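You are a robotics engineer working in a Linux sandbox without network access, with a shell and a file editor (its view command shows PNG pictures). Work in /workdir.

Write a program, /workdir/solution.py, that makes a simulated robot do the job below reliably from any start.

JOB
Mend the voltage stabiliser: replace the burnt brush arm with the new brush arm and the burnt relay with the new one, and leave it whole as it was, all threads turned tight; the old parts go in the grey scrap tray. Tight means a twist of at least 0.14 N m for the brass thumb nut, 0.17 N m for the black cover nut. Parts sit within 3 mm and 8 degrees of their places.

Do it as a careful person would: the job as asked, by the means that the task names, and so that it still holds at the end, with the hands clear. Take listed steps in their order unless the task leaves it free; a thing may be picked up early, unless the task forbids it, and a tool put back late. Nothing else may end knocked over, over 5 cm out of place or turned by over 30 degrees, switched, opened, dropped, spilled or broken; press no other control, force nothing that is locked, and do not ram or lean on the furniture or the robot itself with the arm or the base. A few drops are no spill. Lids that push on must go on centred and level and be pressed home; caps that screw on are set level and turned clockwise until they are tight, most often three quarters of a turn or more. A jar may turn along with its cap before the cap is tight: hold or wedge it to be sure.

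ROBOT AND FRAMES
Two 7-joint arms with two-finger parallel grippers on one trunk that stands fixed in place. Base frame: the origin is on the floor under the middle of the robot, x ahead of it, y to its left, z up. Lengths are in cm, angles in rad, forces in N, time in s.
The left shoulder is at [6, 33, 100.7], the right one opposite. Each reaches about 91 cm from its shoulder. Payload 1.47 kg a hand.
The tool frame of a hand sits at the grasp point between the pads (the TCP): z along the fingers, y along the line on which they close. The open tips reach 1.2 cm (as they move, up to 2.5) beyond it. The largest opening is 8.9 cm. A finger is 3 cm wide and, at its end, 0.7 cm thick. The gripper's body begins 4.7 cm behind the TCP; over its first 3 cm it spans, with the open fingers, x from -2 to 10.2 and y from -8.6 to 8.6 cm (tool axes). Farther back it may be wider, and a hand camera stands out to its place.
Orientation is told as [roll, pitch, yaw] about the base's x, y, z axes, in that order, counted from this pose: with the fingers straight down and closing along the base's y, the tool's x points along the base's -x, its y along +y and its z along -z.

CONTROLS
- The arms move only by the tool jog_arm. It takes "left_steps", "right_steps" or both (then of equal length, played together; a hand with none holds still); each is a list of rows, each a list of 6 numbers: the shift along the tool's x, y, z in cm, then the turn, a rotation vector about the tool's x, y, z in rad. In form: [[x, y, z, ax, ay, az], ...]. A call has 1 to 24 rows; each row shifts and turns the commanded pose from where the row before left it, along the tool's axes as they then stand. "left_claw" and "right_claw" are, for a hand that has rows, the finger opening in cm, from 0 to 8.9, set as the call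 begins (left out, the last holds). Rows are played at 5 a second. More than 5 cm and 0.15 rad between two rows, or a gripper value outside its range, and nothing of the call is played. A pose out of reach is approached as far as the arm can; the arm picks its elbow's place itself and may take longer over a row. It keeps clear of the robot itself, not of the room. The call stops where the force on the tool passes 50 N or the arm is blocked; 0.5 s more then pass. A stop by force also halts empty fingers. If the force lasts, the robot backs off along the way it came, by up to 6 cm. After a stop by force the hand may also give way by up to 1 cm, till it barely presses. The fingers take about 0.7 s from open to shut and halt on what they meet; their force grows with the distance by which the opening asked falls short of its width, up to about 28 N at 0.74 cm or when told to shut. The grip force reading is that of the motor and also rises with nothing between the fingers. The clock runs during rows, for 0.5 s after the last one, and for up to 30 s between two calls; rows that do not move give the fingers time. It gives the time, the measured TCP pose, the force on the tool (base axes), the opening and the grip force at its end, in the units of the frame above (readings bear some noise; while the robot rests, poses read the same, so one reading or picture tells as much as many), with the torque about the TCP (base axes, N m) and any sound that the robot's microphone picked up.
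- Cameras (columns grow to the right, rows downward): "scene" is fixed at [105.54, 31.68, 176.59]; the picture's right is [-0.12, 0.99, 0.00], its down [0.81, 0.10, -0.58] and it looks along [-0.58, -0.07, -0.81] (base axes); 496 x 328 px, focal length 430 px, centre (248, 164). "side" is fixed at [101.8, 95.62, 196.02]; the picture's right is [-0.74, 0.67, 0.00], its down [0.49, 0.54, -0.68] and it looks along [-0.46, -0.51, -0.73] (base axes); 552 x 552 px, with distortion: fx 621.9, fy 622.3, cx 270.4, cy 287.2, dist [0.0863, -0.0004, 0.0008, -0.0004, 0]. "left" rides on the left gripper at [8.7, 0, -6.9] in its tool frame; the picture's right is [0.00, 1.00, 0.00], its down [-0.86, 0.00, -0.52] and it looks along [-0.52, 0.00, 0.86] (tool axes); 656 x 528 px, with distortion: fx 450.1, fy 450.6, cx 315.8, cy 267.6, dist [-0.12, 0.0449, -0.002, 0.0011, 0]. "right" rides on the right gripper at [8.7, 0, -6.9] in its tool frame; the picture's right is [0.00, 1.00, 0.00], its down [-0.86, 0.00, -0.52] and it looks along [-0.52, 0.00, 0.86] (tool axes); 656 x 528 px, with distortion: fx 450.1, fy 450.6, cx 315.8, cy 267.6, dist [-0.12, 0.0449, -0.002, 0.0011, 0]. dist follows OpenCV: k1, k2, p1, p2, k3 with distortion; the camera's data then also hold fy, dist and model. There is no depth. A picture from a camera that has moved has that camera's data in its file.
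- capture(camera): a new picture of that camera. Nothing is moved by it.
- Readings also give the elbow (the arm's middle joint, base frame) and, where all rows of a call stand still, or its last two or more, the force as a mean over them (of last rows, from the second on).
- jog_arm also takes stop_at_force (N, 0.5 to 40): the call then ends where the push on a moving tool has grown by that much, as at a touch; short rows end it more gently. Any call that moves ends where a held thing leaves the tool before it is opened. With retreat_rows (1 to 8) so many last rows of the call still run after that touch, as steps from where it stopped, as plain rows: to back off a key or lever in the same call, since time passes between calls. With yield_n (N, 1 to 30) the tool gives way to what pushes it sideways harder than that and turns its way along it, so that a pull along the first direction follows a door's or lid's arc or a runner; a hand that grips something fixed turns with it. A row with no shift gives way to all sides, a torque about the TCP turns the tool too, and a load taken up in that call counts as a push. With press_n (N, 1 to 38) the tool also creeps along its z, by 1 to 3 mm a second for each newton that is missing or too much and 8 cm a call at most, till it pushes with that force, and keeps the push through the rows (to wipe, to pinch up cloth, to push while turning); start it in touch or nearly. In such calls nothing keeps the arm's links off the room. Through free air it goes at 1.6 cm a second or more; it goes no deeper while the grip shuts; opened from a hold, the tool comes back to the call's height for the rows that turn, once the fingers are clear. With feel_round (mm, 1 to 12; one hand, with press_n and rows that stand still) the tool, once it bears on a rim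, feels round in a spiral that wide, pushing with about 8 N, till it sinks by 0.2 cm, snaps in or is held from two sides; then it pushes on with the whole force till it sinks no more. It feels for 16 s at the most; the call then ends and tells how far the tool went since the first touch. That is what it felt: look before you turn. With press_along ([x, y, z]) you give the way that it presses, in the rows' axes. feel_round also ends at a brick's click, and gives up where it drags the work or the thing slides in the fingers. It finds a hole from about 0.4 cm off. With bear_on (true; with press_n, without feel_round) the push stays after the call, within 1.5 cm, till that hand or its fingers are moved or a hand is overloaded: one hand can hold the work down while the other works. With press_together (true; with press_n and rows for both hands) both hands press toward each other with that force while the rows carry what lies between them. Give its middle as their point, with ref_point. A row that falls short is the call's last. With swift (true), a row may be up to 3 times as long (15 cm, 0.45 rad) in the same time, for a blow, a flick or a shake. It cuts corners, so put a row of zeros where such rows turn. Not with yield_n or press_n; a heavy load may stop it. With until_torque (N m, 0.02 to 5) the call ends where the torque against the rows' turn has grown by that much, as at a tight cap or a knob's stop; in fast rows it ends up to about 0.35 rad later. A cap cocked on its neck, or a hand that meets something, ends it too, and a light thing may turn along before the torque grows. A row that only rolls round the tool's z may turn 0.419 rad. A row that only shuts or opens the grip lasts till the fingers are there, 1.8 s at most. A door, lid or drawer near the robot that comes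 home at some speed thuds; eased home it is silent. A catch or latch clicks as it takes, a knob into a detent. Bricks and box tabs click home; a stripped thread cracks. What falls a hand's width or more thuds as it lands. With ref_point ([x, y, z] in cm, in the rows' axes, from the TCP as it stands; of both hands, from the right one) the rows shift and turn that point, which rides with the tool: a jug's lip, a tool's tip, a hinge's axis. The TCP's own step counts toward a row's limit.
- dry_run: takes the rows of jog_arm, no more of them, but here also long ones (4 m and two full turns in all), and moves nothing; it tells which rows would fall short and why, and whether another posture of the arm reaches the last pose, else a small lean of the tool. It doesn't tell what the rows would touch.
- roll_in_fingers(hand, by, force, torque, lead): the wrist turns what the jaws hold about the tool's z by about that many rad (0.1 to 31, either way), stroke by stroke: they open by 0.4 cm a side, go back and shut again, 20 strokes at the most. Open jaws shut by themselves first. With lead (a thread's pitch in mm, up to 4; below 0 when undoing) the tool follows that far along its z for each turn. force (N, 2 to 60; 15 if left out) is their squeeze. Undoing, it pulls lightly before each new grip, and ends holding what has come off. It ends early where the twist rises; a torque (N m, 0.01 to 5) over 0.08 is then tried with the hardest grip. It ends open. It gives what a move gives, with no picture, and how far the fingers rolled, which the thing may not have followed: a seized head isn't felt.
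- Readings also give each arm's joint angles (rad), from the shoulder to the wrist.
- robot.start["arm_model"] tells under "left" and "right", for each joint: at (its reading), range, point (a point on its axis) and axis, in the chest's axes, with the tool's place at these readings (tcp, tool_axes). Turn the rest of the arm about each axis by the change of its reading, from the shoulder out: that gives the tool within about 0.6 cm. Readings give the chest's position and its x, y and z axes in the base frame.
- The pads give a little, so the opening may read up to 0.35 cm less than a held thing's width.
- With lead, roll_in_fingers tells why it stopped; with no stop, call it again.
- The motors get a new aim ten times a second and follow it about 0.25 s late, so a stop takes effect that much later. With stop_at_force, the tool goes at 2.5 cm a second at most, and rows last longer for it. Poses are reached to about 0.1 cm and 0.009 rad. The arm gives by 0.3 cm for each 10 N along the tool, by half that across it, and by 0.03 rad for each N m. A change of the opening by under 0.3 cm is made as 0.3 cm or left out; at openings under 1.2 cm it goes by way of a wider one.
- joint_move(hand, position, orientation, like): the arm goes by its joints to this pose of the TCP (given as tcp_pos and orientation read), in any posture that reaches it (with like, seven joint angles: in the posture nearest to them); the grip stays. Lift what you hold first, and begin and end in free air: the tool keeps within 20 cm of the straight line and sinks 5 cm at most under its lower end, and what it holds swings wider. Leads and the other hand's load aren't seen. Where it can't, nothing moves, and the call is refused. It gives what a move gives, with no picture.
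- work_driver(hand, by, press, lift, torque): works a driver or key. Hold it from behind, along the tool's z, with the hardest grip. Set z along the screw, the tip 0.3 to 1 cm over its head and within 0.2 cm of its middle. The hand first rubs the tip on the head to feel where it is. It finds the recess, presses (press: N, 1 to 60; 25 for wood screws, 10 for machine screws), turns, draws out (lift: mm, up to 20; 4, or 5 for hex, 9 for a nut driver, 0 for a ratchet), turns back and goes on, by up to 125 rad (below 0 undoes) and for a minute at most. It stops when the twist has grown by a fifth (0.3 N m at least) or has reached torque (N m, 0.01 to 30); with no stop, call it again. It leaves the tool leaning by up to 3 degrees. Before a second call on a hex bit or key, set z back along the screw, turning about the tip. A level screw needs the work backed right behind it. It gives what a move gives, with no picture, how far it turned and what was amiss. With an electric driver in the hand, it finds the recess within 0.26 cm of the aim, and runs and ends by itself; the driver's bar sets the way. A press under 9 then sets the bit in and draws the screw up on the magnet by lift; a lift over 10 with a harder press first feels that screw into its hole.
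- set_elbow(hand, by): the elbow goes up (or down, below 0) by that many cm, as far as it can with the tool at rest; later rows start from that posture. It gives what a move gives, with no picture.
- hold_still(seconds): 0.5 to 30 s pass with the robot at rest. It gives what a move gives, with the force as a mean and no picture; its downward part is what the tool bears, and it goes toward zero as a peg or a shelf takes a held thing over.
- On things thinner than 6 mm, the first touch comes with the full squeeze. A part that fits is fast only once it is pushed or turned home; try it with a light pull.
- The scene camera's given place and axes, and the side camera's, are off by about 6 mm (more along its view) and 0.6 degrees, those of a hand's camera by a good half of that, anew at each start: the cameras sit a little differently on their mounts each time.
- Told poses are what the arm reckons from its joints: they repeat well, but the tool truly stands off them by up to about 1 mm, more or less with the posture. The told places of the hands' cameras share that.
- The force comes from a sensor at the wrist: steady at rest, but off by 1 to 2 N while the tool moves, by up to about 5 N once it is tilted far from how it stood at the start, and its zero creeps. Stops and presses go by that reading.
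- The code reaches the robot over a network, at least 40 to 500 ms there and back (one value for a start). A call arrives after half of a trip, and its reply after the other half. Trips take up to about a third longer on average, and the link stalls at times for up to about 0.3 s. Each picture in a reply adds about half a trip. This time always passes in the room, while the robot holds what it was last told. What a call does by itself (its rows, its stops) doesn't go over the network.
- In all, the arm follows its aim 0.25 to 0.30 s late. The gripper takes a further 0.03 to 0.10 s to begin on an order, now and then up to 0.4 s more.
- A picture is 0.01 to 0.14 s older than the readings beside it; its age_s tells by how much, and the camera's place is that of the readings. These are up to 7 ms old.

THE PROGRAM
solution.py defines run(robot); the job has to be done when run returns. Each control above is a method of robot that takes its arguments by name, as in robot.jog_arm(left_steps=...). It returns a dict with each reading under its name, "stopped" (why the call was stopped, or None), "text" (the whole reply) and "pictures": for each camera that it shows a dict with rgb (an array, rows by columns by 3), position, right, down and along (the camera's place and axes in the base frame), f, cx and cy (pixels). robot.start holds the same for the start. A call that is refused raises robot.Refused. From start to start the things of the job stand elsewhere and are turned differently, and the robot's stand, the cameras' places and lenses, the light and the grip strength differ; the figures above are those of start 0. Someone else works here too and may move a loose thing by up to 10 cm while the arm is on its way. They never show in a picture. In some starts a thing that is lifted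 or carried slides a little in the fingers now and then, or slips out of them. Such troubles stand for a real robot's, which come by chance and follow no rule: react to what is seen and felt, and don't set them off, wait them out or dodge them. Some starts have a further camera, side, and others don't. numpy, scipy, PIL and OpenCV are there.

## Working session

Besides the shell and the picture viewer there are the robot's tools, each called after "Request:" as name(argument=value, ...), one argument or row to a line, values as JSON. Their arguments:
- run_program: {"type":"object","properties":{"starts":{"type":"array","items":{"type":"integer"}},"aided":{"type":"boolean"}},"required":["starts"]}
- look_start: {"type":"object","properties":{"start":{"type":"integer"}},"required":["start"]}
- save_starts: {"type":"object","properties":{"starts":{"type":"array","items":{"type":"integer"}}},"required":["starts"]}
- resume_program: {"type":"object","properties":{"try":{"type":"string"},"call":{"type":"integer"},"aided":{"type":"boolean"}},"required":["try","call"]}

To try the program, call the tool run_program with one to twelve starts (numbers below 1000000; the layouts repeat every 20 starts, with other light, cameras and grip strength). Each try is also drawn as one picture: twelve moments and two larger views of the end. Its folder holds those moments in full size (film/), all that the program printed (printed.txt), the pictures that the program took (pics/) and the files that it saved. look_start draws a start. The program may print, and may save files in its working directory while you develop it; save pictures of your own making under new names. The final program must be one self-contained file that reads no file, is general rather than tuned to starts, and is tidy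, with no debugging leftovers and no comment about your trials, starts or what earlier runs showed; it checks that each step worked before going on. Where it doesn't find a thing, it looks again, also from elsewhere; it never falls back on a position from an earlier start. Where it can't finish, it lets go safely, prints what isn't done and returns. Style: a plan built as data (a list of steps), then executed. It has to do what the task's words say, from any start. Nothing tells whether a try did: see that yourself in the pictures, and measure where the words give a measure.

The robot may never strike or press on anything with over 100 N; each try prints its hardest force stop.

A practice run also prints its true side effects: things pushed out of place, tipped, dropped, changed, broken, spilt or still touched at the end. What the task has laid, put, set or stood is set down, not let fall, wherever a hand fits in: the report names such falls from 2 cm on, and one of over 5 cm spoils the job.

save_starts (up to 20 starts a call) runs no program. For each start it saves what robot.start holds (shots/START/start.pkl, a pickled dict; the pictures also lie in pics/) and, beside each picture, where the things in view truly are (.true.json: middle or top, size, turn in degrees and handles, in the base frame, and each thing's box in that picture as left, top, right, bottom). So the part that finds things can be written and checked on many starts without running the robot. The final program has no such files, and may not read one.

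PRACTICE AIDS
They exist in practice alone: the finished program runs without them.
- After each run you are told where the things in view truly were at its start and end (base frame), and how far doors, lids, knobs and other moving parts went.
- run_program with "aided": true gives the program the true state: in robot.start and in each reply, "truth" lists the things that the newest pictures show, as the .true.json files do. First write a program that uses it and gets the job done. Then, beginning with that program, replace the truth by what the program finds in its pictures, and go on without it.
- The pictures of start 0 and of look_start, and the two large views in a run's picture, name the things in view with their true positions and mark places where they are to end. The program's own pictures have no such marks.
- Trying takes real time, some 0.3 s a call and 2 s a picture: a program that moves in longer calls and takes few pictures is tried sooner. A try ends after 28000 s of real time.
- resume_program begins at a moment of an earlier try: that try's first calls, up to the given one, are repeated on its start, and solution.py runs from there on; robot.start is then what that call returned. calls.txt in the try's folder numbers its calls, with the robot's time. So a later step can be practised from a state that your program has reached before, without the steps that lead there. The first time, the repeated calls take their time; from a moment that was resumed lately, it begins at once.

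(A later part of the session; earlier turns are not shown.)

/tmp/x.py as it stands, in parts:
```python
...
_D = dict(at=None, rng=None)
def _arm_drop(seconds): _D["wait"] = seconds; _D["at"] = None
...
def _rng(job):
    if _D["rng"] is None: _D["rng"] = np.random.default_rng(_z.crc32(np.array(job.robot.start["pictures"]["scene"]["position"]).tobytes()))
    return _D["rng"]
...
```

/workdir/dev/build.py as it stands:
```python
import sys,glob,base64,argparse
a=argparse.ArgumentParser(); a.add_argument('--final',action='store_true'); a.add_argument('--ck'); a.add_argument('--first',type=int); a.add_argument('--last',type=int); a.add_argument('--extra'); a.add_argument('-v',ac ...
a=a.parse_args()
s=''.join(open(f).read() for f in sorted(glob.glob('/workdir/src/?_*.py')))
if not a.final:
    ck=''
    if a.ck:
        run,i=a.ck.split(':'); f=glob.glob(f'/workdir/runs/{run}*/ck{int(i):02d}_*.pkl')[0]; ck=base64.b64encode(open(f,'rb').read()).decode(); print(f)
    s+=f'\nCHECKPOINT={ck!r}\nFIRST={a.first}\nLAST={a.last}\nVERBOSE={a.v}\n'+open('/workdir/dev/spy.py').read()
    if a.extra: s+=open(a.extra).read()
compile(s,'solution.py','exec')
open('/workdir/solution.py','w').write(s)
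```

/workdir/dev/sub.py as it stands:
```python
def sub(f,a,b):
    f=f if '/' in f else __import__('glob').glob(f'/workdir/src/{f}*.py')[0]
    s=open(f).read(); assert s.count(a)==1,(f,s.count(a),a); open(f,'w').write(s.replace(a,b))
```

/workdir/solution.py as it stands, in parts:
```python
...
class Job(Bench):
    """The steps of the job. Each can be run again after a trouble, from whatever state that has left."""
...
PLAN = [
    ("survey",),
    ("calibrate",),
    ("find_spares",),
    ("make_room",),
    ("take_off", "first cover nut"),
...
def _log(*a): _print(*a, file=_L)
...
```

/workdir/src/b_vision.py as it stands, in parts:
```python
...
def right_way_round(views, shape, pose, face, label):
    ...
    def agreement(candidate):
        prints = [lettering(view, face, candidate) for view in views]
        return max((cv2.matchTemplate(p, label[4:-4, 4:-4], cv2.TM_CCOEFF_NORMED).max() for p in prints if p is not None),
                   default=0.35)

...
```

```bash
cd /workdir; sed -i 's/default=0.35)/default=0.2)/' src/b_vision.py; cd dev; (timeout 560 python p1.py 0,1,2,3,4,5,6,7,8,9 > /tmp/p1a.txt 2>&1 &) ; timeout 560 python p1.py 10,11,12,13,14,15,16,17,18,19 > /tmp/p1b.txt 2>&1; sleep 20; cat /tmp/p1a.txt /tmp/p1b.txt | grep "==\|new \|NONE\|FAIL\|Error" | sed 's/box.*cover->/cover->/; s/first.*//; s/76.00 //; s/ t0.0//' | tr -d '\n' | sed 's/==/\n==/g; s/  */ /g; s/tip\[[^]]*\]//g' | cut -c1-200
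```

```text
== 0 cover->(60.00,55.00,y-93.6) of 492 new arm [tilt0 tw0.9 c1.0 w1.6 o1.1 ] seat tw1.1 new relay [tilt8 tw1.0 c0.8 w2.1 o1.1 ] seat tw1.0 
== 1 cover->(61.00,66.00,y-105.4) of 241 new arm [tilt0 tw-2.0 c1.0 w1.6 o1.1 ] seat tw-0.7 new relay [tilt0 tw-0.4 c0.6 w2.8 o1.1 ] seat tw0.8 
== 2 cover->(50.00,34.00,y8.6) of 280 new arm [tilt0 tw0.7 c1.0 w1.6 o1.1 ] seat tw-0.1 new relay [tilt8 tw0.7 c0.8 w2.1 o1.1 ] seat tw-0.1 
== 3 cover->(52.00,58.00,y-104.0) of 1099 new arm [tilt0 tw0.6 c1.0 w1.6 o1.1 ] seat tw1.8 new relay [tilt8 tw0.7 c0.8 w2.1 o1.1 ] seat tw1.7 
== 4 cover->(66.00,37.00,y-88.0) of 931 new arm [tilt16 tw0.6 c3.2 w1.6 o1.1 ] seat tw1.2 new relay [tilt40 tw-0.9 c3.4 w2.8 o1.1 ] seat tw-0.5 
== 5 cover->(62.00,48.00,y-94.0) of 694 new arm [tilt0 tw1.2 c1.0 w1.6 o1.1 ] seat tw1.5 new relay [tilt16 tw-0.3 c1.9 w2.8 o0.6 ] seat tw-0.2 
== 6 cover->(58.00,40.00,y-79.6) of 844 new arm [tilt0 tw1.1 c1.0 w1.6 o1.1 ] seat tw0.5 new relay [tilt8 tw1.1 c0.8 w2.1 o1.1 ] seat tw0.4 
== 7 cover->(54.00,43.00,y-91.0) of 370 new arm [tilt0 tw1.1 c1.0 w1.6 o1.1 ] seat tw1.3 new relay [tilt8 tw1.1 c0.8 w2.1 o1.1 ] seat tw1.2 
== 8 cover->(48.00,33.00,y-79.6) of 1452 new arm [tilt0 tw0.9 c1.0 w1.6 o1.1 ] seat tw0.3 new relay [tilt8 tw0.9 c0.8 w2.1 o1.1 ] seat tw0.2 
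== 9 box (51.70,24.40,y-90.0) FAILED Traceback (most recent call last):IndexError: list index out of range
== 10 box (56.30,23.20,y-112.0) FAILED Traceback (most recent call last):IndexError: list index out of range
== 11 cover->(48.00,42.00,y-43.4) of 253 new arm [tilt0 tw0.9 c1.0 w1.6 o1.1 ] seat tw0.9 new relay [tilt8 tw0.9 c0.8 w2.1 o1.1 ] seat tw0.7 
== 12 cover->(46.00,44.00,y-3.0) of 20 new arm [tilt0 tw1.0 c1.0 w1.6 o1.1 ] seat tw1.4 new relay [tilt8 tw1.0 c0.8 w2.1 o1.1 ] seat tw1.2 
== 13 cover->(49.00,46.00,y-94.6) of 543 new arm [tilt0 tw0.9 c1.0 w1.6 o1.1 ] seat tw0.9 new relay [tilt0 tw-0.6 c0.9 w2.8 o1.1 ] seat tw-0.8 
== 14 cover->(51.00,52.00,y-78.0) of 988 new arm [tilt0 tw1.0 c1.0 w1.6 o1.1 ] seat tw1.2 new relay [tilt0 tw-0.5 c0.9 w2.8 o1.1 ] seat tw-0.5 
== 15 cover->(47.00,41.00,y-5.0) of 16 new arm [tilt0 tw1.1 c1.0 w1.6 o1.1 ] seat tw1.4 new relay [tilt8 tw1.2 c0.8 w2.1 o1.1 ] seat tw1.2 
== 16 cover->(51.00,47.00,y-84.4) of 1222 new arm [tilt0 tw1.3 c1.0 w1.6 o1.1 ] seat tw1.8 new relay [tilt0 tw-0.3 c0.9 w2.8 o1.1 ] seat tw0.1 
== 17 cover->(57.00,39.00,y-83.7) of 1289 new arm [tilt0 tw1.0 c1.0 w1.6 o1.1 ] seat tw2.1 new relay [tilt8 tw-0.6 c1.6 w2.8 o0.6 ] seat tw0.4 
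== 18 cover->(45.00,64.00,y-81.4) of 622 new arm [tilt0 tw0.6 c1.0 w1.6 o1.1 ] seat tw2.0 new relay [tilt8 tw0.7 c0.8 w2.1 o1.1 ] seat tw1.9 
== 19 cover->(56.00,53.00,y8.0) of 29 new arm [tilt0 tw0.7 c1.0 w1.6 o1.1 ] seat tw1.4 new relay [tilt0 tw-0.8 c0.9 w2.8 o1.1 ] seat tw-0.3 
```

```bash
cd /workdir; cat > /tmp/e4.py <<'EOF'
import sys; sys.path.insert(0,'/workdir/dev')
from sub import sub
sub('e_bench','''        room = np.min([bare + 1.5, top, clear], 0) * self.bare
''','''        room = np.min([bare + 1.5, top + 1.5 * (name == "cover"), clear], 0) * self.bare
''')
sub('e_bench','cells = np.argwhere(room > 4)','cells = np.argwhere(room > 3)')
sub('e_bench','if least > 4 and 36 < radius < 68:','if least > 3 and 36 < radius < 68:')
EOF
python /tmp/e4.py; cat > dev/x9.py <<'EOF'

# whole job with forced drops at random moments of some carries
N_DROPS = 3
ONLY = None
_keep = Job.keep
_D["step"] = None; _D["plan"] = None
_hook0 = _hook
def _hook(job, index, step):
    _hook0(job, index, step); _D["step"] = index; _D["wait"] = None
    if _D["plan"] is None:
        rng = _rng(job); steps = ONLY or [4, 5, 6, 8, 9, 10, 11, 12, 13, 14, 15, 16]
        _D["plan"] = {int(k): float(rng.uniform(0.5, 9)) for k in rng.choice(steps, min(N_DROPS, len(steps)), replace=False)}
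        _log("DROP PLAN", _D["plan"])
def _kp(self, name, grip):
    _keep(self, name, grip)
    if _D["step"] in _D["plan"]: _arm_drop(_D["plan"].pop(_D["step"]))
Job.keep = _kp
EOF
cd dev; timeout 500 python p1.py 9,10,12,15 2>&1 | grep "==\|NONE\|FAIL\|Error" | cut -c1-200; cd ..; cat dev/x7.py dev/x9.py > /tmp/x.py; python dev/build.py --extra /tmp/x.py; python -m pyflakes solution.py 2>/dev/null | head
```

```text
== 9 box (51.70,24.40,76.00 y-90.0 t0.0) cover->(52.00,44.00,76.00 y0.0 t0.0) of 35 first->(52.00,7.00,76.00 y109.0 t0.0) tw0.0 secon->(63.00,9.00,76.00 y100.4 t0.0) tw0.0 brass->(65.00,24.00,76.00 y1
== 10 box (56.30,23.20,76.00 y-112.0 t0.0) 
FAILED Traceback (most recent call last):
IndexError: list index out of range
== 12 box (46.20,22.10,76.00 y-93.0 t0.0) cover->(46.00,44.00,76.00 y-3.0 t0.0) of 156 first->(41.00,5.00,76.00 y101.8 t0.0) tw0.0 secon->(54.00,5.00,76.00 y93.6 t0.0) tw0.0 brass->(41.00,-5.00,76.00 
== 15 box (46.10,20.10,76.00 y-95.0 t0.0) cover->(50.00,43.00,76.00 y-95.0 t0.0) of 98 first->(44.00,1.00,76.00 y100.9 t0.0) tw0.0 secon->(60.00,16.00,76.00 y107.2 t0.0) tw0.0 brass->(60.00,24.00,76.0
```

```bash
cd /workdir && ls && ls dev src runs && wc -l src/*.py solution.py && cat dev/x7.py dev/x9.py
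```

```text
dev
old
pics
runs
shots
solution.py
src
start0
dev:
base.py
build.py
ckl.py
drops.py
e1.py
e2.py
e3.py
e4.py
e5.py
e6.py
e7.py
g1.py
g10.py
g11.py
g12.py
g13.py
g14.py
g15.py
g16.py
g2.py
g3.py
g4.py
g5.py
g6.py
g7.py
g8.py
g9.py
hdr.py
k2.py
kin.py
lg.sh
m0.pkl
mont.py
mounts.pkl
mp.py
off.py
p0.pkl
p1.py
p1.sh
p2.py
p3.py
spy.py
sub.py
t.py
vis.py
x0.py
x1.py
x2.py
x3.py
x4.py
x5.py
x6.py
x7.py
x8.py
x9.py

runs:
002_start0
003_start0
004_start0
005_start0
006_start0
007_start0
007_start21
007_start4
007_start42
007_start68
007_start97
008_start3
009_start0
009_start1
009_start2
009_start3
010_start0
010_start1
010_start2
010_start3
011_start3
012_start3
013_start3
014_start3
015_start3
016_start3
017_start3
018_start3
019_start3
020_start3
021_start3
022_start2
022_start3
023_start13
023_start7
024_start7
025_start7
026_start7
027_start7
028_start7
029_start7
030_start101
030_start102
030_start104
030_start105
030_start106
030_start108
030_start109
030_start110
030_start115
030_start117
031_start120
031_start121
031_start123
031_start127
031_start131
031_start132
031_start134
031_start136
032_start141
032_start144
032_start145
032_start150
032_start151
033_start142
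033_start143
033_start147
033_start149
033_start157

src:
a_head.py
b_vision.py
c_things.py
d_hand.py
d_room.py
e_bench.py
f_job.py
   164 src/a_head.py
   481 src/b_vision.py
   123 src/c_things.py
   196 src/d_hand.py
   116 src/d_room.py
   342 src/e_bench.py
   650 src/f_job.py
  2222 solution.py
  4294 total

# forced drops (practice only)
import zlib as _z
_D = dict(at=None, rng=None)
def _arm_drop(seconds): _D["wait"] = seconds; _D["at"] = None
_getattr = _Spy.__getattr__
def _ga(s, name):
    call = _getattr(s, name)
    if name != "jog_arm": return call
    def jog(**kw):
        job = _S["job"]
        if "left_steps" in kw and job and job.held and job.left.load and _D.get("wait") is not None and job.held not in job.fitted:
            if _D["at"] is None: _D["at"] = _S["t"] + _D["wait"]
            rows = kw["left_steps"]; k = int((_D["at"] - _S["t"]) * 5)
            if k < len(rows) + 4:
                _D["wait"] = None
                if k > 0: call(**{**kw, "left_steps": rows[:k]})
                _log("FORCED DROP", job.held); _print("drop", job.held, _S["n"])
                call(left_steps=[STILL] * 2, left_claw=job.left.opening + 0.6)
                rep = call(left_steps=[STILL] * 2, left_claw=0.0); rep["stopped"] = "the held thing left the tool"
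                return rep
        return call(**kw)
    return jog
_Spy.__getattr__ = _ga
def _rng(job):
    if _D["rng"] is None: _D["rng"] = np.random.default_rng(_z.crc32(np.array(job.robot.start["pictures"]["scene"]["position"]).tobytes()))
    return _D["rng"]

# whole job with forced drops at random moments of some carries
N_DROPS = 3
ONLY = None
_keep = Job.keep
_D["step"] = None; _D["plan"] = None
_hook0 = _hook
def _hook(job, index, step):
    _hook0(job, index, step); _D["step"] = index; _D["wait"] = None
    if _D["plan"] is None:
        rng = _rng(job); steps = ONLY or [4, 5, 6, 8, 9, 10, 11, 12, 13, 14, 15, 16]
        _D["plan"] = {int(k): float(rng.uniform(0.5, 9)) for k in rng.choice(steps, min(N_DROPS, len(steps)), replace=False)}
        _log("DROP PLAN", _D["plan"])
def _kp(self, name, grip):
    _keep(self, name, grip)
    if _D["step"] in _D["plan"]: _arm_drop(_D["plan"].pop(_D["step"]))
Job.keep = _kp
```

```bash
cd /workdir && cat src/f_job.py
```

```text
# ---------------------------------------------------------------- handling the parts

TWISTS = {"brass nut": 0.24, "first cover nut": 0.27, "second cover nut": 0.27}  # N m, well over tight
HANDLE = grip_from_above(SHAPES["cover"], 10.15)._replace(opening=3.4)

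# A way to lay a part down: the quarter turns then left to upright, and the hand's lean with its camera up.
Turning = namedtuple("Turning", "left cost grip grasp lean")


class Job(Bench):
    """The steps of the job. Each can be run again after a trouble, from whatever state that has left."""

    def __init__(self, robot):
        super().__init__(robot)
        self.home = None  # where the stabiliser stood, while it is drawn nearer
        self.holding_down = False
        self.failed_holds = 0
        self.outline = None  # where the camera saw the part in the hand, in the tool's frame
        self.doubts = 0  # how many troubles there were with the present grasp

    def fits(self, tool, grip, relief, care=1.0):
        """Whether the hand can be at a pose, and come to it from above."""
        hand = self.left
        return (hand.overreach(tool.raised(4)) <= 0.9 - 0.3 * care and abs(hand.twist_at(tool)) < 3 - 0.2 * care
                and relief.room(tool, grip, care) > 0.27 * care - 0.1 and hand.linkage.ease(tool) > 0.04 + 0.06 * care)

    def strain(self, tool):
        """A cost for how far the wrist is rolled at a pose."""
        return 0.1 * self.left.twist_at(tool) ** 2

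    def choices(self, name, part, *places, care=1.0, worst=np.inf):
        """The grips that fit a part at a pose, best first; the wrist's roll at further places counts too."""
        relief = self.relief(without=name)
        options = [grip for grip in grips(SHAPES[name], part) if grip.cost < worst]
        if name == "cover":
            options = [HANDLE, HANDLE._replace(pose=HANDLE.pose.turned(np.pi))]
        options.sort(key=lambda grip: grip.cost + sum(self.strain(p @ grip.pose) for p in (part, *places)))
        return (grip for grip in options if self.fits(part @ grip.pose, grip, relief, care))

    def any_grips(self, name, count):
        """The best grips on a loose part, with as much room around the hand as its place allows."""
        for care in (1.0, 0.6, 0.3, 0.0):
            options = list(islice(self.choices(name, self.at[name], care=care), count))
            if options:
                return options
        raise Trouble(f"there is no way to grip the {name}")

    def reach(self, name, grip):
        """Brings the open fingers down around a part, after a last look."""
        hand, shape = self.left, SHAPES[name]
        seen = self.casing() if name in self.fitted else name
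        last = self.at[name]
        self.descend((last @ grip.pose).raised(shape.size * (name != "cover") + 0.8 + 2 * (name == "cover")), grip.opening)
        view = self.look()
        if not self.sight(seen, view) and seen == name and likeness(view, shape.marks, last)[0] < 0.2:
            self.find(name)
            if length(self.middle(name) - last @ shape.middle) > 0.6:
                raise Trouble(f"the {name} is no longer where it was")
            self.at[name] = last
            self.descend((last @ grip.pose).raised(3.2), grip.opening)
        goal = self.at[name] @ grip.pose
        hand.move(goal.at_height(hand.pose.p[2]))
        if not hand.feel(goal, 6, 0.4):
            hand.settle(goal)
        elif hand.pose.p[2] > goal.p[2] + 0.3:
            raise Trouble(f"the fingers met something on their way to the {name}")

    def shut_on(self, name, grip):
        hand = self.left
        hand.claw(0)
        if abs(hand.opening - grip.width + 0.03) > 0.3:
            hand.claw(grip.opening)
            raise Trouble(f"the fingers did not close on the {name}")

    def keep(self, name, grip):
        """Notes that a part is in the hand: squared and centred by the fingers."""
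        planned, shape = grip.pose.inverse(), SHAPES[name]
        miss = self.left.pose.inverse() @ self.middle(name) - planned @ shape.middle
        self.held, self.grip, self.grasp = name, grip, planned.shifted(np.clip(miss, -0.3, 0.3) * [1, 0, 1])
        self.left.load, self.doubts = grip.width, 0
        self.outline = self.held_outline(self.left.view(), self.grasp)

    def take(self, name, grip):
        """Picks a part up."""
        self.reach(name, grip)
        self.shut_on(name, grip)
        self.keep(name, grip)
        self.lift_out(name)

    def lift_out(self, name):
        """Draws the part in the hand straight up, until it is free of its seat."""
        hand, fitted = self.left, name in self.fitted
        self.fitted.discard(name)
        if hand.feel(hand.pose.raised(SEATS[name].entry + 0.4 if fitted else 1.2), 9, 0.4):
            raise Trouble(f"the {name} is caught")
        if name == "cover":
            hand.move(hand.pose.raised(8 * fitted + 0.5), pace=0.8)

    def held_outline(self, view, near):
        """Where a view shows the part in the hand, in the tool's frame; None if it is not clearly seen."""
        shifts = [0, 0, 0], [0, 0, 0.4], [0.3, 0, 0.2], [-0.3, 0, 0.2]
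        pose, grade = match([view], SHAPES[self.held], [view.tool @ near.shifted(by) for by in shifts],
                            (0, 2, 4), 0.25, 0.2, view.tool.R)
        return view.tool.inverse() @ pose if grade >= GOOD else None

    def check_grasp(self, view):
        """Corrects how the part sits in the fingers, if it has slid since they closed on it.

        It is likeliest to slide downwards, and the camera is least sure of a shift along its line of sight.
        """
        before, now = self.outline, self.outline and self.held_outline(view, self.outline)
        if now:
            middle = SHAPES[self.held].middle
            ray, down = unit(before @ middle - LENS.p), view.tool.R[2] * [1, 0, 1]
            likely = 0.25 * np.outer(down, down) + 0.02 * np.diag([1, 0, 1])
            doubt = 0.25 * np.outer(ray, ray) + 0.003 * np.eye(3)
            slide = likely @ np.linalg.solve(likely + doubt, now @ middle - before @ middle)
            if length(slide) > 0.2:
                self.grasp, self.outline = self.grasp.shifted(slide), before.shifted(slide)

    def let_go(self):
        hand, name = self.left, self.held
        hand.ease_off()
        self.at[name] = hand.pose @ self.grasp
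        hand.load, self.held = 0.0, None
        hand.claw(self.grip.opening)

    def landing(self, name, grip, grasp, axes, place, relief):
        """The tool's pose with a part's middle over a place and lowered to rest, and the gap then left under it."""
        shape = SHAPES[name]
        tool = Pose(place - axes @ (grasp @ shape.middle), axes)
        under_part, under_hand = relief.gap(tool @ grasp @ shape.points, 0.8), relief.room(tool, grip) - 0.2
        return tool.raised(-min(under_part, under_hand)), max(under_part - under_hand, 0.0)

    def set_down(self, goal):
        """Lowers the part in the hand until it rests, near a pose of the tool, and lets it go."""
        hand = self.left
        self.descend(goal.raised(2.2))
        hand.tare()
        if not hand.feel(goal.raised(0.5), 4, 0.3) and not hand.feel(goal.raised(-1.2)):
            raise Trouble(f"the {self.held} found nothing to rest on")
        self.let_go()

    # ---- parking parts, and standing them up

    def turnings(self, name, options):
        """The ways to lay a part on the bench by leaning the hand, the most upright and the easiest first."""
        shape, flat, ways = SHAPES[name], Relief(self.level, []), []
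        for grip, grasp in options:
            up = grasp.R[:, 2] * (-1 if shape.period == 0 and grasp.R[2, 2] > 0 else 1)
            first = up if abs(up[1]) < 0.5 else grasp.R[:, np.abs(grasp.R[1]).argmin()]
            for quarters in range(4):
                top = rot([0, quarters * np.pi / 2, 0]) @ first
                tilt, left = np.arctan2(top[0], -top[2]), round(1 - top @ up)
                spare = np.clip(leeway(shape, top @ grasp.R, np.cross([0, 1, 0], top) @ grasp.R) - 0.35, 0, 0.4)
                for short in {0.0, spare}:
                    lean = tilt - np.clip(tilt, -short, short)
                    if -0.75 < lean < 1.15:
                        drop = self.landing(name, grip, grasp, DOWN @ rot([0, lean, 0]), self.seat(name).p, flat)[1]
                        if drop < 0.02 + 2 * spare:
                            ways.append(Turning(left, grip.cost + abs(lean) + 2 * (drop + short), grip, grasp, lean))
        return sorted(ways, key=lambda way: way[:2])

    def placings(self, name, way, places):
        """The tool's poses that lay a part down in a given way on one of some places."""
        hand, relief, flat = self.left, self.relief(without=name), Relief(self.level, [])
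        for place in places:
            turns = [hand.down_at(place.p, twist).R @ rot([0, way.lean, 0]) for twist in (0, 0.8, -0.8, 1.6, -1.6, 2.4, -2.4)]
            for axes in turns:
                tool, _ = self.landing(name, way.grip, way.grasp, axes, place.p, flat)
                if hand.overreach(tool) > -34 and self.fits(tool, way.grip, relief, 0.6 if self.held else 1.0):
                    yield tool

    def leads_on(self, name, part, left):
        """Whether a part at a pose can next be seated or, with some quarter turns left, be turned further."""
        if not left:
            return self.seat_grip(name, part, 2.6) is not None
        ways = self.turnings(name, [(grip, grip.pose.inverse()) for grip in self.choices(name, part)])
        return bool(ways) and ways[0].left < left

    def parking(self, name, options):
        """A grip out of some, and the tool's pose that then lays a part on the bench as upright as it can be.

        It looks for a pose from which the next grip gets further: to a more upright pose, or to the seat.
        """
        shape, places = SHAPES[name], self.free_places(name, np.zeros((1, 3)))[::15]
        ways = self.turnings(name, options)
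        for way in ways[:6] + ways[6::10]:
            last = way.left == 0 and (shape.period == 0 or name.startswith("burnt"))
            tools = list(islice(self.placings(name, way, places), 1 if last else 75))
            for tool in () if last else tools[::5]:
                lying = at_rest(shape, tool @ way.grasp, 0.7)
                lying = lying.raised(self.level - (lying @ shape.points)[:, 2].min())
                if self.leads_on(name, lying, way.left):
                    return way.grip, tool
            if tools:
                return way.grip, tools[0]
        raise Trouble(f"there is no way to set the {name} down")

    def park(self):
        """Sets the part in the hand down on a free place of the bench."""
        name = self.held
        if name == "cover":
            goal = self.reserved["cover"].raised(-0.8) @ self.grasp.inverse()
        else:
            _, goal = self.parking(name, [(self.grip, self.grasp)])
        self.set_down(goal)
        pose = self.at[name]
        if name == "cover" or (SHAPES[name].period == 0 and abs(pose.R[2, 2]) > 0.99):
            pose = at_rest(SHAPES[name], pose)
            self.at[name] = pose.raised(self.level - (pose @ SHAPES[name].points)[:, 2].min())
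        else:
            self.astray.add(name)

    def stand_up(self, name):
        """Moves a loose part to the open bench, turning it towards upright."""
        grip, _ = self.parking(name, [(grip, grip.pose.inverse()) for grip in self.any_grips(name, None)])
        self.take(name, grip)
        self.park()

    # ---- taking parts out

    def nut_grip(self, name, twist):
        grip, seat = grip_from_above(SHAPES[name], 0.28), self.seat(name)
        self.at[name] = seat
        return grip._replace(pose=seat.inverse() @ self.left.down_at(seat @ grip.pose.p, twist))

    def wind_back(self, name, grip, twist, height):
        """Rolls the open fingers back for a new stroke, and keeps them centred on a nut."""
        hand = self.left
        hand.roll(twist - hand.twist, then=[STILL])
        centred = Pose(self.seat(name) @ grip.pose.p, rot_z(hand.pose.yaw + np.pi) @ DOWN).raised(height)
        if length(centred.p - hand.pose.p) > 0.12:
            hand.move(centred)

    def unscrew(self, name):
        """Turns a nut off its stud, and keeps hold of it."""
        hand, grip = self.left, self.nut_grip(name, STROKE)
        self.reach(name, grip)
        for stroke in range(14):
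            height = min(0.08 * stroke, 0.45)
            if stroke:
                self.wind_back(name, grip, STROKE, height)
            hand.tare()
            self.shut_on(name, grip)
            hand.roll(-STROKE - hand.twist, PITCH, then=[hand.rise(0.2), STILL, STILL, STILL])
            if hand.push[2] > -1.8:
                hand.jog([hand.rise(0.3), STILL, STILL, STILL])
                if hand.push[2] > -2.5:
                    self.at[name] = hand.pose @ grip.pose.inverse()
                    self.keep(name, grip)
                    self.lift_out(name)
                    return
                hand.jog([hand.rise(-0.3)])
            hand.jog([hand.rise(-0.2)])
            hand.claw(grip.opening)
        raise Trouble(f"the {name} does not come off")

    def hold_pose(self):
        """The side of a wall beside the relay, and the right hand's pose with its finger tips on that wall."""
        hand, chassis, found = self.right, self.at["chassis"], []
        for side, along in ((-1, 6.9), (1, 4.8)):
            for bearing, worth in ((50, 1.0), (130, 1.0), (35, 0.5), (22, 0.3)):
                for tilt in np.radians([60, 68, 52]):
                    roll = -side * np.pi / 2 * (1 if bearing < 90 else -1)
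                    R = leaning(chassis.yaw + side * np.radians(bearing) + np.pi, tilt, roll)
                    lowest = min((R @ [0, y, tip_reach(0)] for y in (-0.6, 0.6)), key=lambda p: p[2])
                    pose = Pose(chassis @ [along, side * 5.85, WALL_TOP] - lowest, R)
                    ease = min(hand.linkage.ease(pose), hand.linkage.ease(pose.raised(9)), 0.6)
                    found.append((worth * ease * (1 if side < 0 else 0.25), side, pose))
        found = sorted((f for f in found if f[0] > 0), key=lambda f: -f[0])
        if not found:
            raise Trouble("the right hand cannot reach the chassis")
        return found[2 * (self.failed_holds // 2) % len(found)][1:]

    def stand_by(self, pose):
        """Takes the left hand aside from a pose, to leave room for the right one."""
        self.travel(pose.shifted([0, 14, 0]).at_height(self.level + 20))

    def hold_down(self, pose):
        hand = self.right
        self.holding_down = True
        hand.claw(0)
        hand.swing(pose.raised(9))
        hand.move(pose.raised(1.5), pace=2.0)
        hand.settle(pose.raised(1.5))
        hand.tare()
        if not hand.feel(pose.raised(-0.8), 4) or abs(hand.pose.p[2] - pose.p[2]) > 0.6:
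            raise Trouble("the right hand missed the chassis")
        hand.bear(30)

    def release_chassis(self):
< truncated lines 295-298 >
..., pace=1.5)
            hand.swing(self.right_rest())
            self.holding_down = False

    def unplug(self, name):
        """Pulls a relay out of its socket while the right hand holds the chassis down."""
        hand = self.left
        side, pose = self.hold_pose()
        grip = grip_from_above(SHAPES[name], 1.0, side * np.pi / 2)._replace(width=2.8, opening=3.8)
        self.at[name] = self.seat(name)
        self.stand_by(self.at[name] @ grip.pose)
        self.failed_holds += 1
        self.hold_down(pose)
        self.travel((self.at[name] @ grip.pose).raised(12), grip.opening)
        self.reach(name, grip)
        hand.tare()
        start = hand.pose.p[2]
        self.shut_on(name, grip)
        self.keep(name, grip)
        for _ in range(12):
            hand.jog([hand.rise(0.15)] * 2 + [STILL] * 3)
            if hand.pose.p[2] > start + 1.1 and hand.push[2] > -3:
                self.fitted.discard(name)
                hand.move(hand.pose.raised(8), pace=2.0)
                self.stand_by(hand.pose)
                return self.release_chassis()
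            if hand.push[2] < -41:
                break
        raise Trouble(f"the {name} does not come out")

    def fetch(self, name):
        """Gets a part into the hand, off its seat or from wherever it lies."""
        if self.held == name:
            return
        self.find(name, STROKE - 0.6 if name in TWISTS and name in self.fitted else None)
        if name in self.fitted and name in TWISTS:
            return self.unscrew(name)
        if name in self.fitted and SEATS[name] is RELAY_SEAT:
            return self.unplug(name)
        self.take(name, self.any_grips(name, 1)[0])

    def take_off(self, name):
        """Takes a part off the stabiliser and sets it on the bench."""
        self.fetch(name)
        self.park()

    def scrap_pose(self):
        """The tool's pose that lays the part in the hand on a free part of the scrap tray's floor."""
        hand, relief, tray, shape = self.left, self.relief(), self.at["scrap tray"], SHAPES[self.held]
        bearing, found = hand.linkage.bearing(tray.p), []
        for tilt in np.radians([0, 12, 24, 36, 46, 55, 63]):
            for twist in (0, np.pi / 2, -np.pi / 2):
                axes = leaning(bearing, tilt, np.pi + twist)
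                for shift in lattice(3, 1.0):
                    tool, _ = self.landing(self.held, self.grip, self.grasp, axes, tray @ shift, relief)
                    part = tray.inverse() @ tool @ self.grasp @ shape.points
                    spare = (SHAPES["scrap tray"].high - np.abs(part))[:, :2].min()
                    if spare > 1.2 and part[:, 2].min() < 2.1 and hand.overreach(tool.raised(5)) <= 0.6:
                        crowding = max(3 - length(shift), 0) * 0.15 + max(2.2 - spare, 0)
                        found.append((tilt + 0.2 * abs(twist) + part[:, 2].min() + crowding, tool))
        for _, tool in sorted(found, key=lambda f: f[0]):
            if hand.linkage.ease(tool) > 0.1:
                return tool
        raise Trouble("there is no way into the scrap tray")

    def scrap(self, name):
        """Lays a burnt part in the scrap tray."""
        self.fetch(name)
        self.check_grasp(self.left.view())
        self.find("scrap tray", 0.0)
        self.descend(self.scrap_pose().raised(4))
        last = self.at["scrap tray"]
        if not self.sight("scrap tray", self.look(), 13) or self.at["scrap tray"].away(last) > 0.6:
            self.find("scrap tray", 0.0)
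        self.set_down(self.scrap_pose())
        lying = upright(*self.middle(name), self.at[name].yaw).at_height(self.level + 0.7)
        self.at[name] = lying.shifted(-lying.R @ SHAPES[name].middle * [1, 1, 0])

    # ---- putting parts in

    def seating(self, name, grip, grasp, relief, care):
        """The tool's pose that has a part on its seat, if there is room for the hand."""
        turns = np.arange(0, 2 * np.pi, np.pi / 6) if SHAPES[name].period == 0 else [0.0]
        tools = sorted((self.seat(name).turned(turn) @ grasp.inverse() for turn in turns), key=self.strain)
        return next((tool for tool in tools if self.fits(tool, grip, relief, care)), None)

    def seat_grip(self, name, part, worst):
        """The best grip with which an upright part can be taken from a pose and seated, if there is one."""
        relief, seats = self.relief(without=name), [self.seat(name)] * bool(SHAPES[name].period)
        options = self.choices(name, part, *seats, worst=worst) if part.tilt < 0.3 else ()
        return next((grip for grip in options if self.seating(name, grip, grip.pose.inverse(), relief, 1.0)), None)

    def fetch_for_seat(self, name):
        """Gets a part into the hand in a grip with which it can be seated, and gives the tool's pose for that."""
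        for _ in range(8):
            if self.held != name:
                self.find(name)
            if self.held == name or name in self.fitted:
                self.fetch(name)
                relief = self.relief()
                planned = self.seating(name, self.grip, self.grasp, relief, 0.7)
                planned = planned or self.seating(name, self.grip, self.grasp, relief, 0.0)
                if planned:
                    return planned
                self.park()
                continue
            grip = self.seat_grip(name, self.at[name], 4.4)
            if grip:
                self.take(name, grip)
            else:
                self.stand_up(name)
        raise Trouble(f"the {name} cannot be held the right way")

    def present(self, name):
        """Brings a part to just above its seat. Gives the tool's pose with the part seated."""
        hand, entry = self.left, 8.8 if name == "cover" else SEATS[name].entry
        if not self.held:
            self.find("chassis")
        planned = self.fetch_for_seat(name)
        seated = self.seat(name).inverse() @ planned @ self.grasp
        self.travel(planned.raised(entry + 1.4))
        if name != "cover" and not self.sight(self.casing(), self.look(), 13):
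            self.find("chassis")
        self.descend((self.seat(name) @ seated @ self.grasp.inverse()).raised(entry + 1.4))
        view = hand.view()
        self.check_grasp(view)
        if name != "cover":
            self.sight(self.casing(), view.hide(view.tool @ self.grasp @ SHAPES[name].points))
        goal = self.seat(name) @ seated @ self.grasp.inverse()
        hand.move(goal.raised(entry + 0.5), pace=0.5)
        hand.settle(goal.raised(entry + 0.5))
        hand.tare()
        return goal

    def thread_on(self, goal, depth):
        """Lowers a part over its studs, feeling round where it catches. Tells whether it got to within a depth."""
        hand = self.left
        for _ in range(3):
            hand.feel(hand.pose.at_height(goal.p[2] - 0.4), 3.5, 0.12 if hand.pose.p[2] < goal.p[2] + 3 else 0.25)
            for options in ({}, {"feel_round": 4}):
                caught = hand.pose.p[2]
                if caught - goal.p[2] < depth:
                    return True
                hand.press(7, 0.4 if options else 1, **options)
                if hand.pose.p[2] < caught - 0.3:
                    break
            else:
                return False
            hand.ease_off()
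        return hand.pose.p[2] - goal.p[2] < depth

    def leave_fitted(self, name):
        self.let_go()
        self.fitted.add(name)
        self.at[name] = self.seat(name)

    def proud(self, name):
        """How much higher a fitted part stands than it does when home, as the finger tips feel it."""
        top = self.seat(name) @ (SHAPES[name].high * UP)
        return self.touch(top, self.seat(name).yaw) - top[2]

    def put_on(self, name):
        """Puts the cover over its studs, or the brush arm over its stud and pin."""
        hand = self.left
        goal = self.present(name)
        if not self.thread_on(goal, 0.35 if name == "cover" else 1.2):
            raise Trouble(f"the {name} does not go over its stud")
        hub = hand.pose @ self.grasp
        for turn in (0.07, -0.07, 0.14, -0.14, None):
            if hand.pose.p[2] - goal.p[2] < 0.35:
                return self.leave_fitted(name)
            if turn is None:
                raise Trouble(f"the {name} does not go over its pin")
            hand.move((hub.turned(turn) @ self.grasp.inverse()).raised(0.3))
            hand.feel(hand.pose.at_height(goal.p[2] - 0.4), 4)

    def screw_on(self, name):
        """Puts a nut on its stud and turns it tight."""
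        hand = self.left
        if name not in self.fitted:
            goal = self.present(name)
            if not self.thread_on(goal, SEATS[name].entry - 0.3):
                raise Trouble(f"the {name} does not go over its stud")
            self.leave_fitted(name)
            hand.move(hand.pose.raised(2.5))
        else:
            self.find(name)
        grip = self.nut_grip(name, -STROKE)
        self.reach(name, grip._replace(pose=grip.pose.raised(0.4)))
        for stroke in range(10):
            if stroke:
                self.wind_back(name, grip, -STROKE, max(0.45 - 0.08 * stroke, 0.05))
            self.shut_on(name, grip)
            hand.jog([hand.rise(-0.1)] * (stroke == 0))
            risen = hand.roll(STROKE - hand.twist, PITCH, until_torque=0.12)
            hand.claw(grip.opening)
            if risen and stroke > 2:
                break
        self.wind_back(name, grip, 0.0, 0.05)
        for _ in range(3):
            reply = self.robot.roll_in_fingers(hand="left", by=12, force=28, torque=TWISTS[name], lead=10 * PITCH)
            if "torque asked" in (hand.read(reply) or ""):
                break
            self.wind_back(name, grip, 0.0, 0.05)
        else:
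            self.fetch(name)
            raise Trouble(f"the {name} does not get tight")
        if self.proud(name) > 0.25:
            self.fetch(name)
            raise Trouble(f"the {name} is tight before it is down")

    def plug_in(self, name):
        """Puts a relay's blades into the socket and presses it home."""
        hand = self.left
        if name in self.fitted and not self.held:
            self.find(name)
        else:
            goal = self.present(name)
            hand.feel(goal, 3, 0.1)
            for reach in (2, 4, 4):
                if hand.pose.p[2] - goal.p[2] > 0.6:
                    hand.press(8, 0.4, feel_round=reach)
                    hand.ease_off()
            if hand.pose.p[2] - goal.p[2] > 0.68:
                raise Trouble(f"the {name} does not find its slots")
            hand.bear(36, goal.p[2] - 0.2)
            hand.relax()
            self.leave_fitted(name)
        if self.proud(name) > 0.15:
            hand.tare()
            hand.bear(40)
            hand.relax()
            if self.proud(name) > 0.22:
                self.fetch(name)
                raise Trouble(f"the {name} is not home")

    # ---- the stabiliser as a whole

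    def slide(self, goal):
        """Draws the closed stabiliser over the bench by its handle."""
        hand, grip = self.left, next(self.choices("cover", self.at["cover"]), HANDLE)
        self.reach("cover", grip)
        self.shut_on("cover", grip)
        start = hand.pose
        hand.jog([hand.rise(0.3), STILL])
        hand.feel(start.shifted((goal.p - self.at["cover"].p) * [1, 1, 0]).raised(0.3), 32, 0.3)
        hand.jog([hand.rise(-0.3), STILL])
        hand.claw(grip.opening)
        self.update("cover", self.at["cover"].shifted((hand.pose.p - start.p) * [1, 1, 0]))
        self.find("cover")
        if self.at["cover"].away(goal) > 1:
            raise Trouble("the stabiliser did not slide to its place")

    def make_room(self):
        """Draws the stabiliser within reach if it is not, and chooses a place for its cover."""
        hand = self.left
        self.find("cover")
        cover = self.at["cover"]
        tools = [pointing_down(*(cover @ p)) for p in ([7, 4, 16], [-7, -4, 16], [0, 0, 24])]
        shift = max((hand.within_reach(tool).p - tool.p for tool in tools), key=length)
        if shift.any():
            self.home = self.home or cover
            self.slide(cover.shifted(shift + 0.7 * unit(shift)))
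        places = self.free_places("cover", block((-8.6, 8.6), (-6.1, 6.1), (0,), 2))
        if not places:
            raise Trouble("there is no free place for the cover")
        self.reserved["cover"] = places[0]

    def put_back(self):
        if self.home:
            self.find("cover")
            self.slide(self.home)

    def recover(self):
        """Frees both hands after a trouble, and notes a part that has left the fingers."""
        hand, name = self.left, self.held
        width, hand.load = hand.load, 0.0
        hand.relax()
        hand.jog([STILL] * 3)
        if name and (hand.opening < 0.4 or name in self.fitted):
            self.held = None
            if name not in self.fitted:
                self.at[name] = hand.pose @ self.grasp
                self.astray.add(name)
            hand.claw(self.grip.opening)
        elif name:
            hand.load = hand.opening
            self.grip = self.grip._replace(width=width)
        hand.feel(hand.within_reach(hand.pose.raised(3)), 15, 0.5)
        if self.holding_down:
            self.stand_by(hand.pose)
            self.release_chassis()
        if hand.swivel > 0.9:
            self.straighten()
        self.doubts += 1
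        if self.held and self.doubts > 1:
            self.park()

    def withdraw(self):
        """Takes the empty left hand away from the bench."""
        if self.held:
            self.park()
        self.travel(self.left.down_at(self.left.linkage.shoulder + [30, 18, 8]), 8.9)


PLAN = [
    ("survey",),
    ("calibrate",),
    ("find_spares",),
    ("make_room",),
    ("take_off", "first cover nut"),
    ("take_off", "second cover nut"),
    ("take_off", "cover"),
    ("inspect",),
    ("take_off", "brass nut"),
    ("scrap", "burnt arm"),
    ("put_on", "new arm"),
    ("screw_on", "brass nut"),
    ("scrap", "burnt relay"),
    ("plug_in", "new relay"),
    ("put_on", "cover"),
    ("screw_on", "first cover nut"),
    ("screw_on", "second cover nut"),
    ("put_back",),
    ("withdraw",),
]
TRIES = 6


def attempt(job, step, *names):
    """Runs a step until it works. Gives None, or the last trouble."""
    trouble = None
    for _ in range(TRIES):
        try:
            if trouble:
                job.recover()
            getattr(job, step)(*names)
            return None
        except Exception as caught:
            trouble = caught
    return trouble


def run(robot):
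    job = Job(robot)
    for index, step in enumerate(PLAN):
        trouble = attempt(job, *step)
        if trouble:
            print(f"Stopped: {trouble}. Not done:", "; ".join(" ".join(s).replace("_", " ") for s in PLAN[index:]))
            attempt(job, "recover")
            attempt(job, "withdraw")
            return
    print("The stabiliser is mended and closed.")
```

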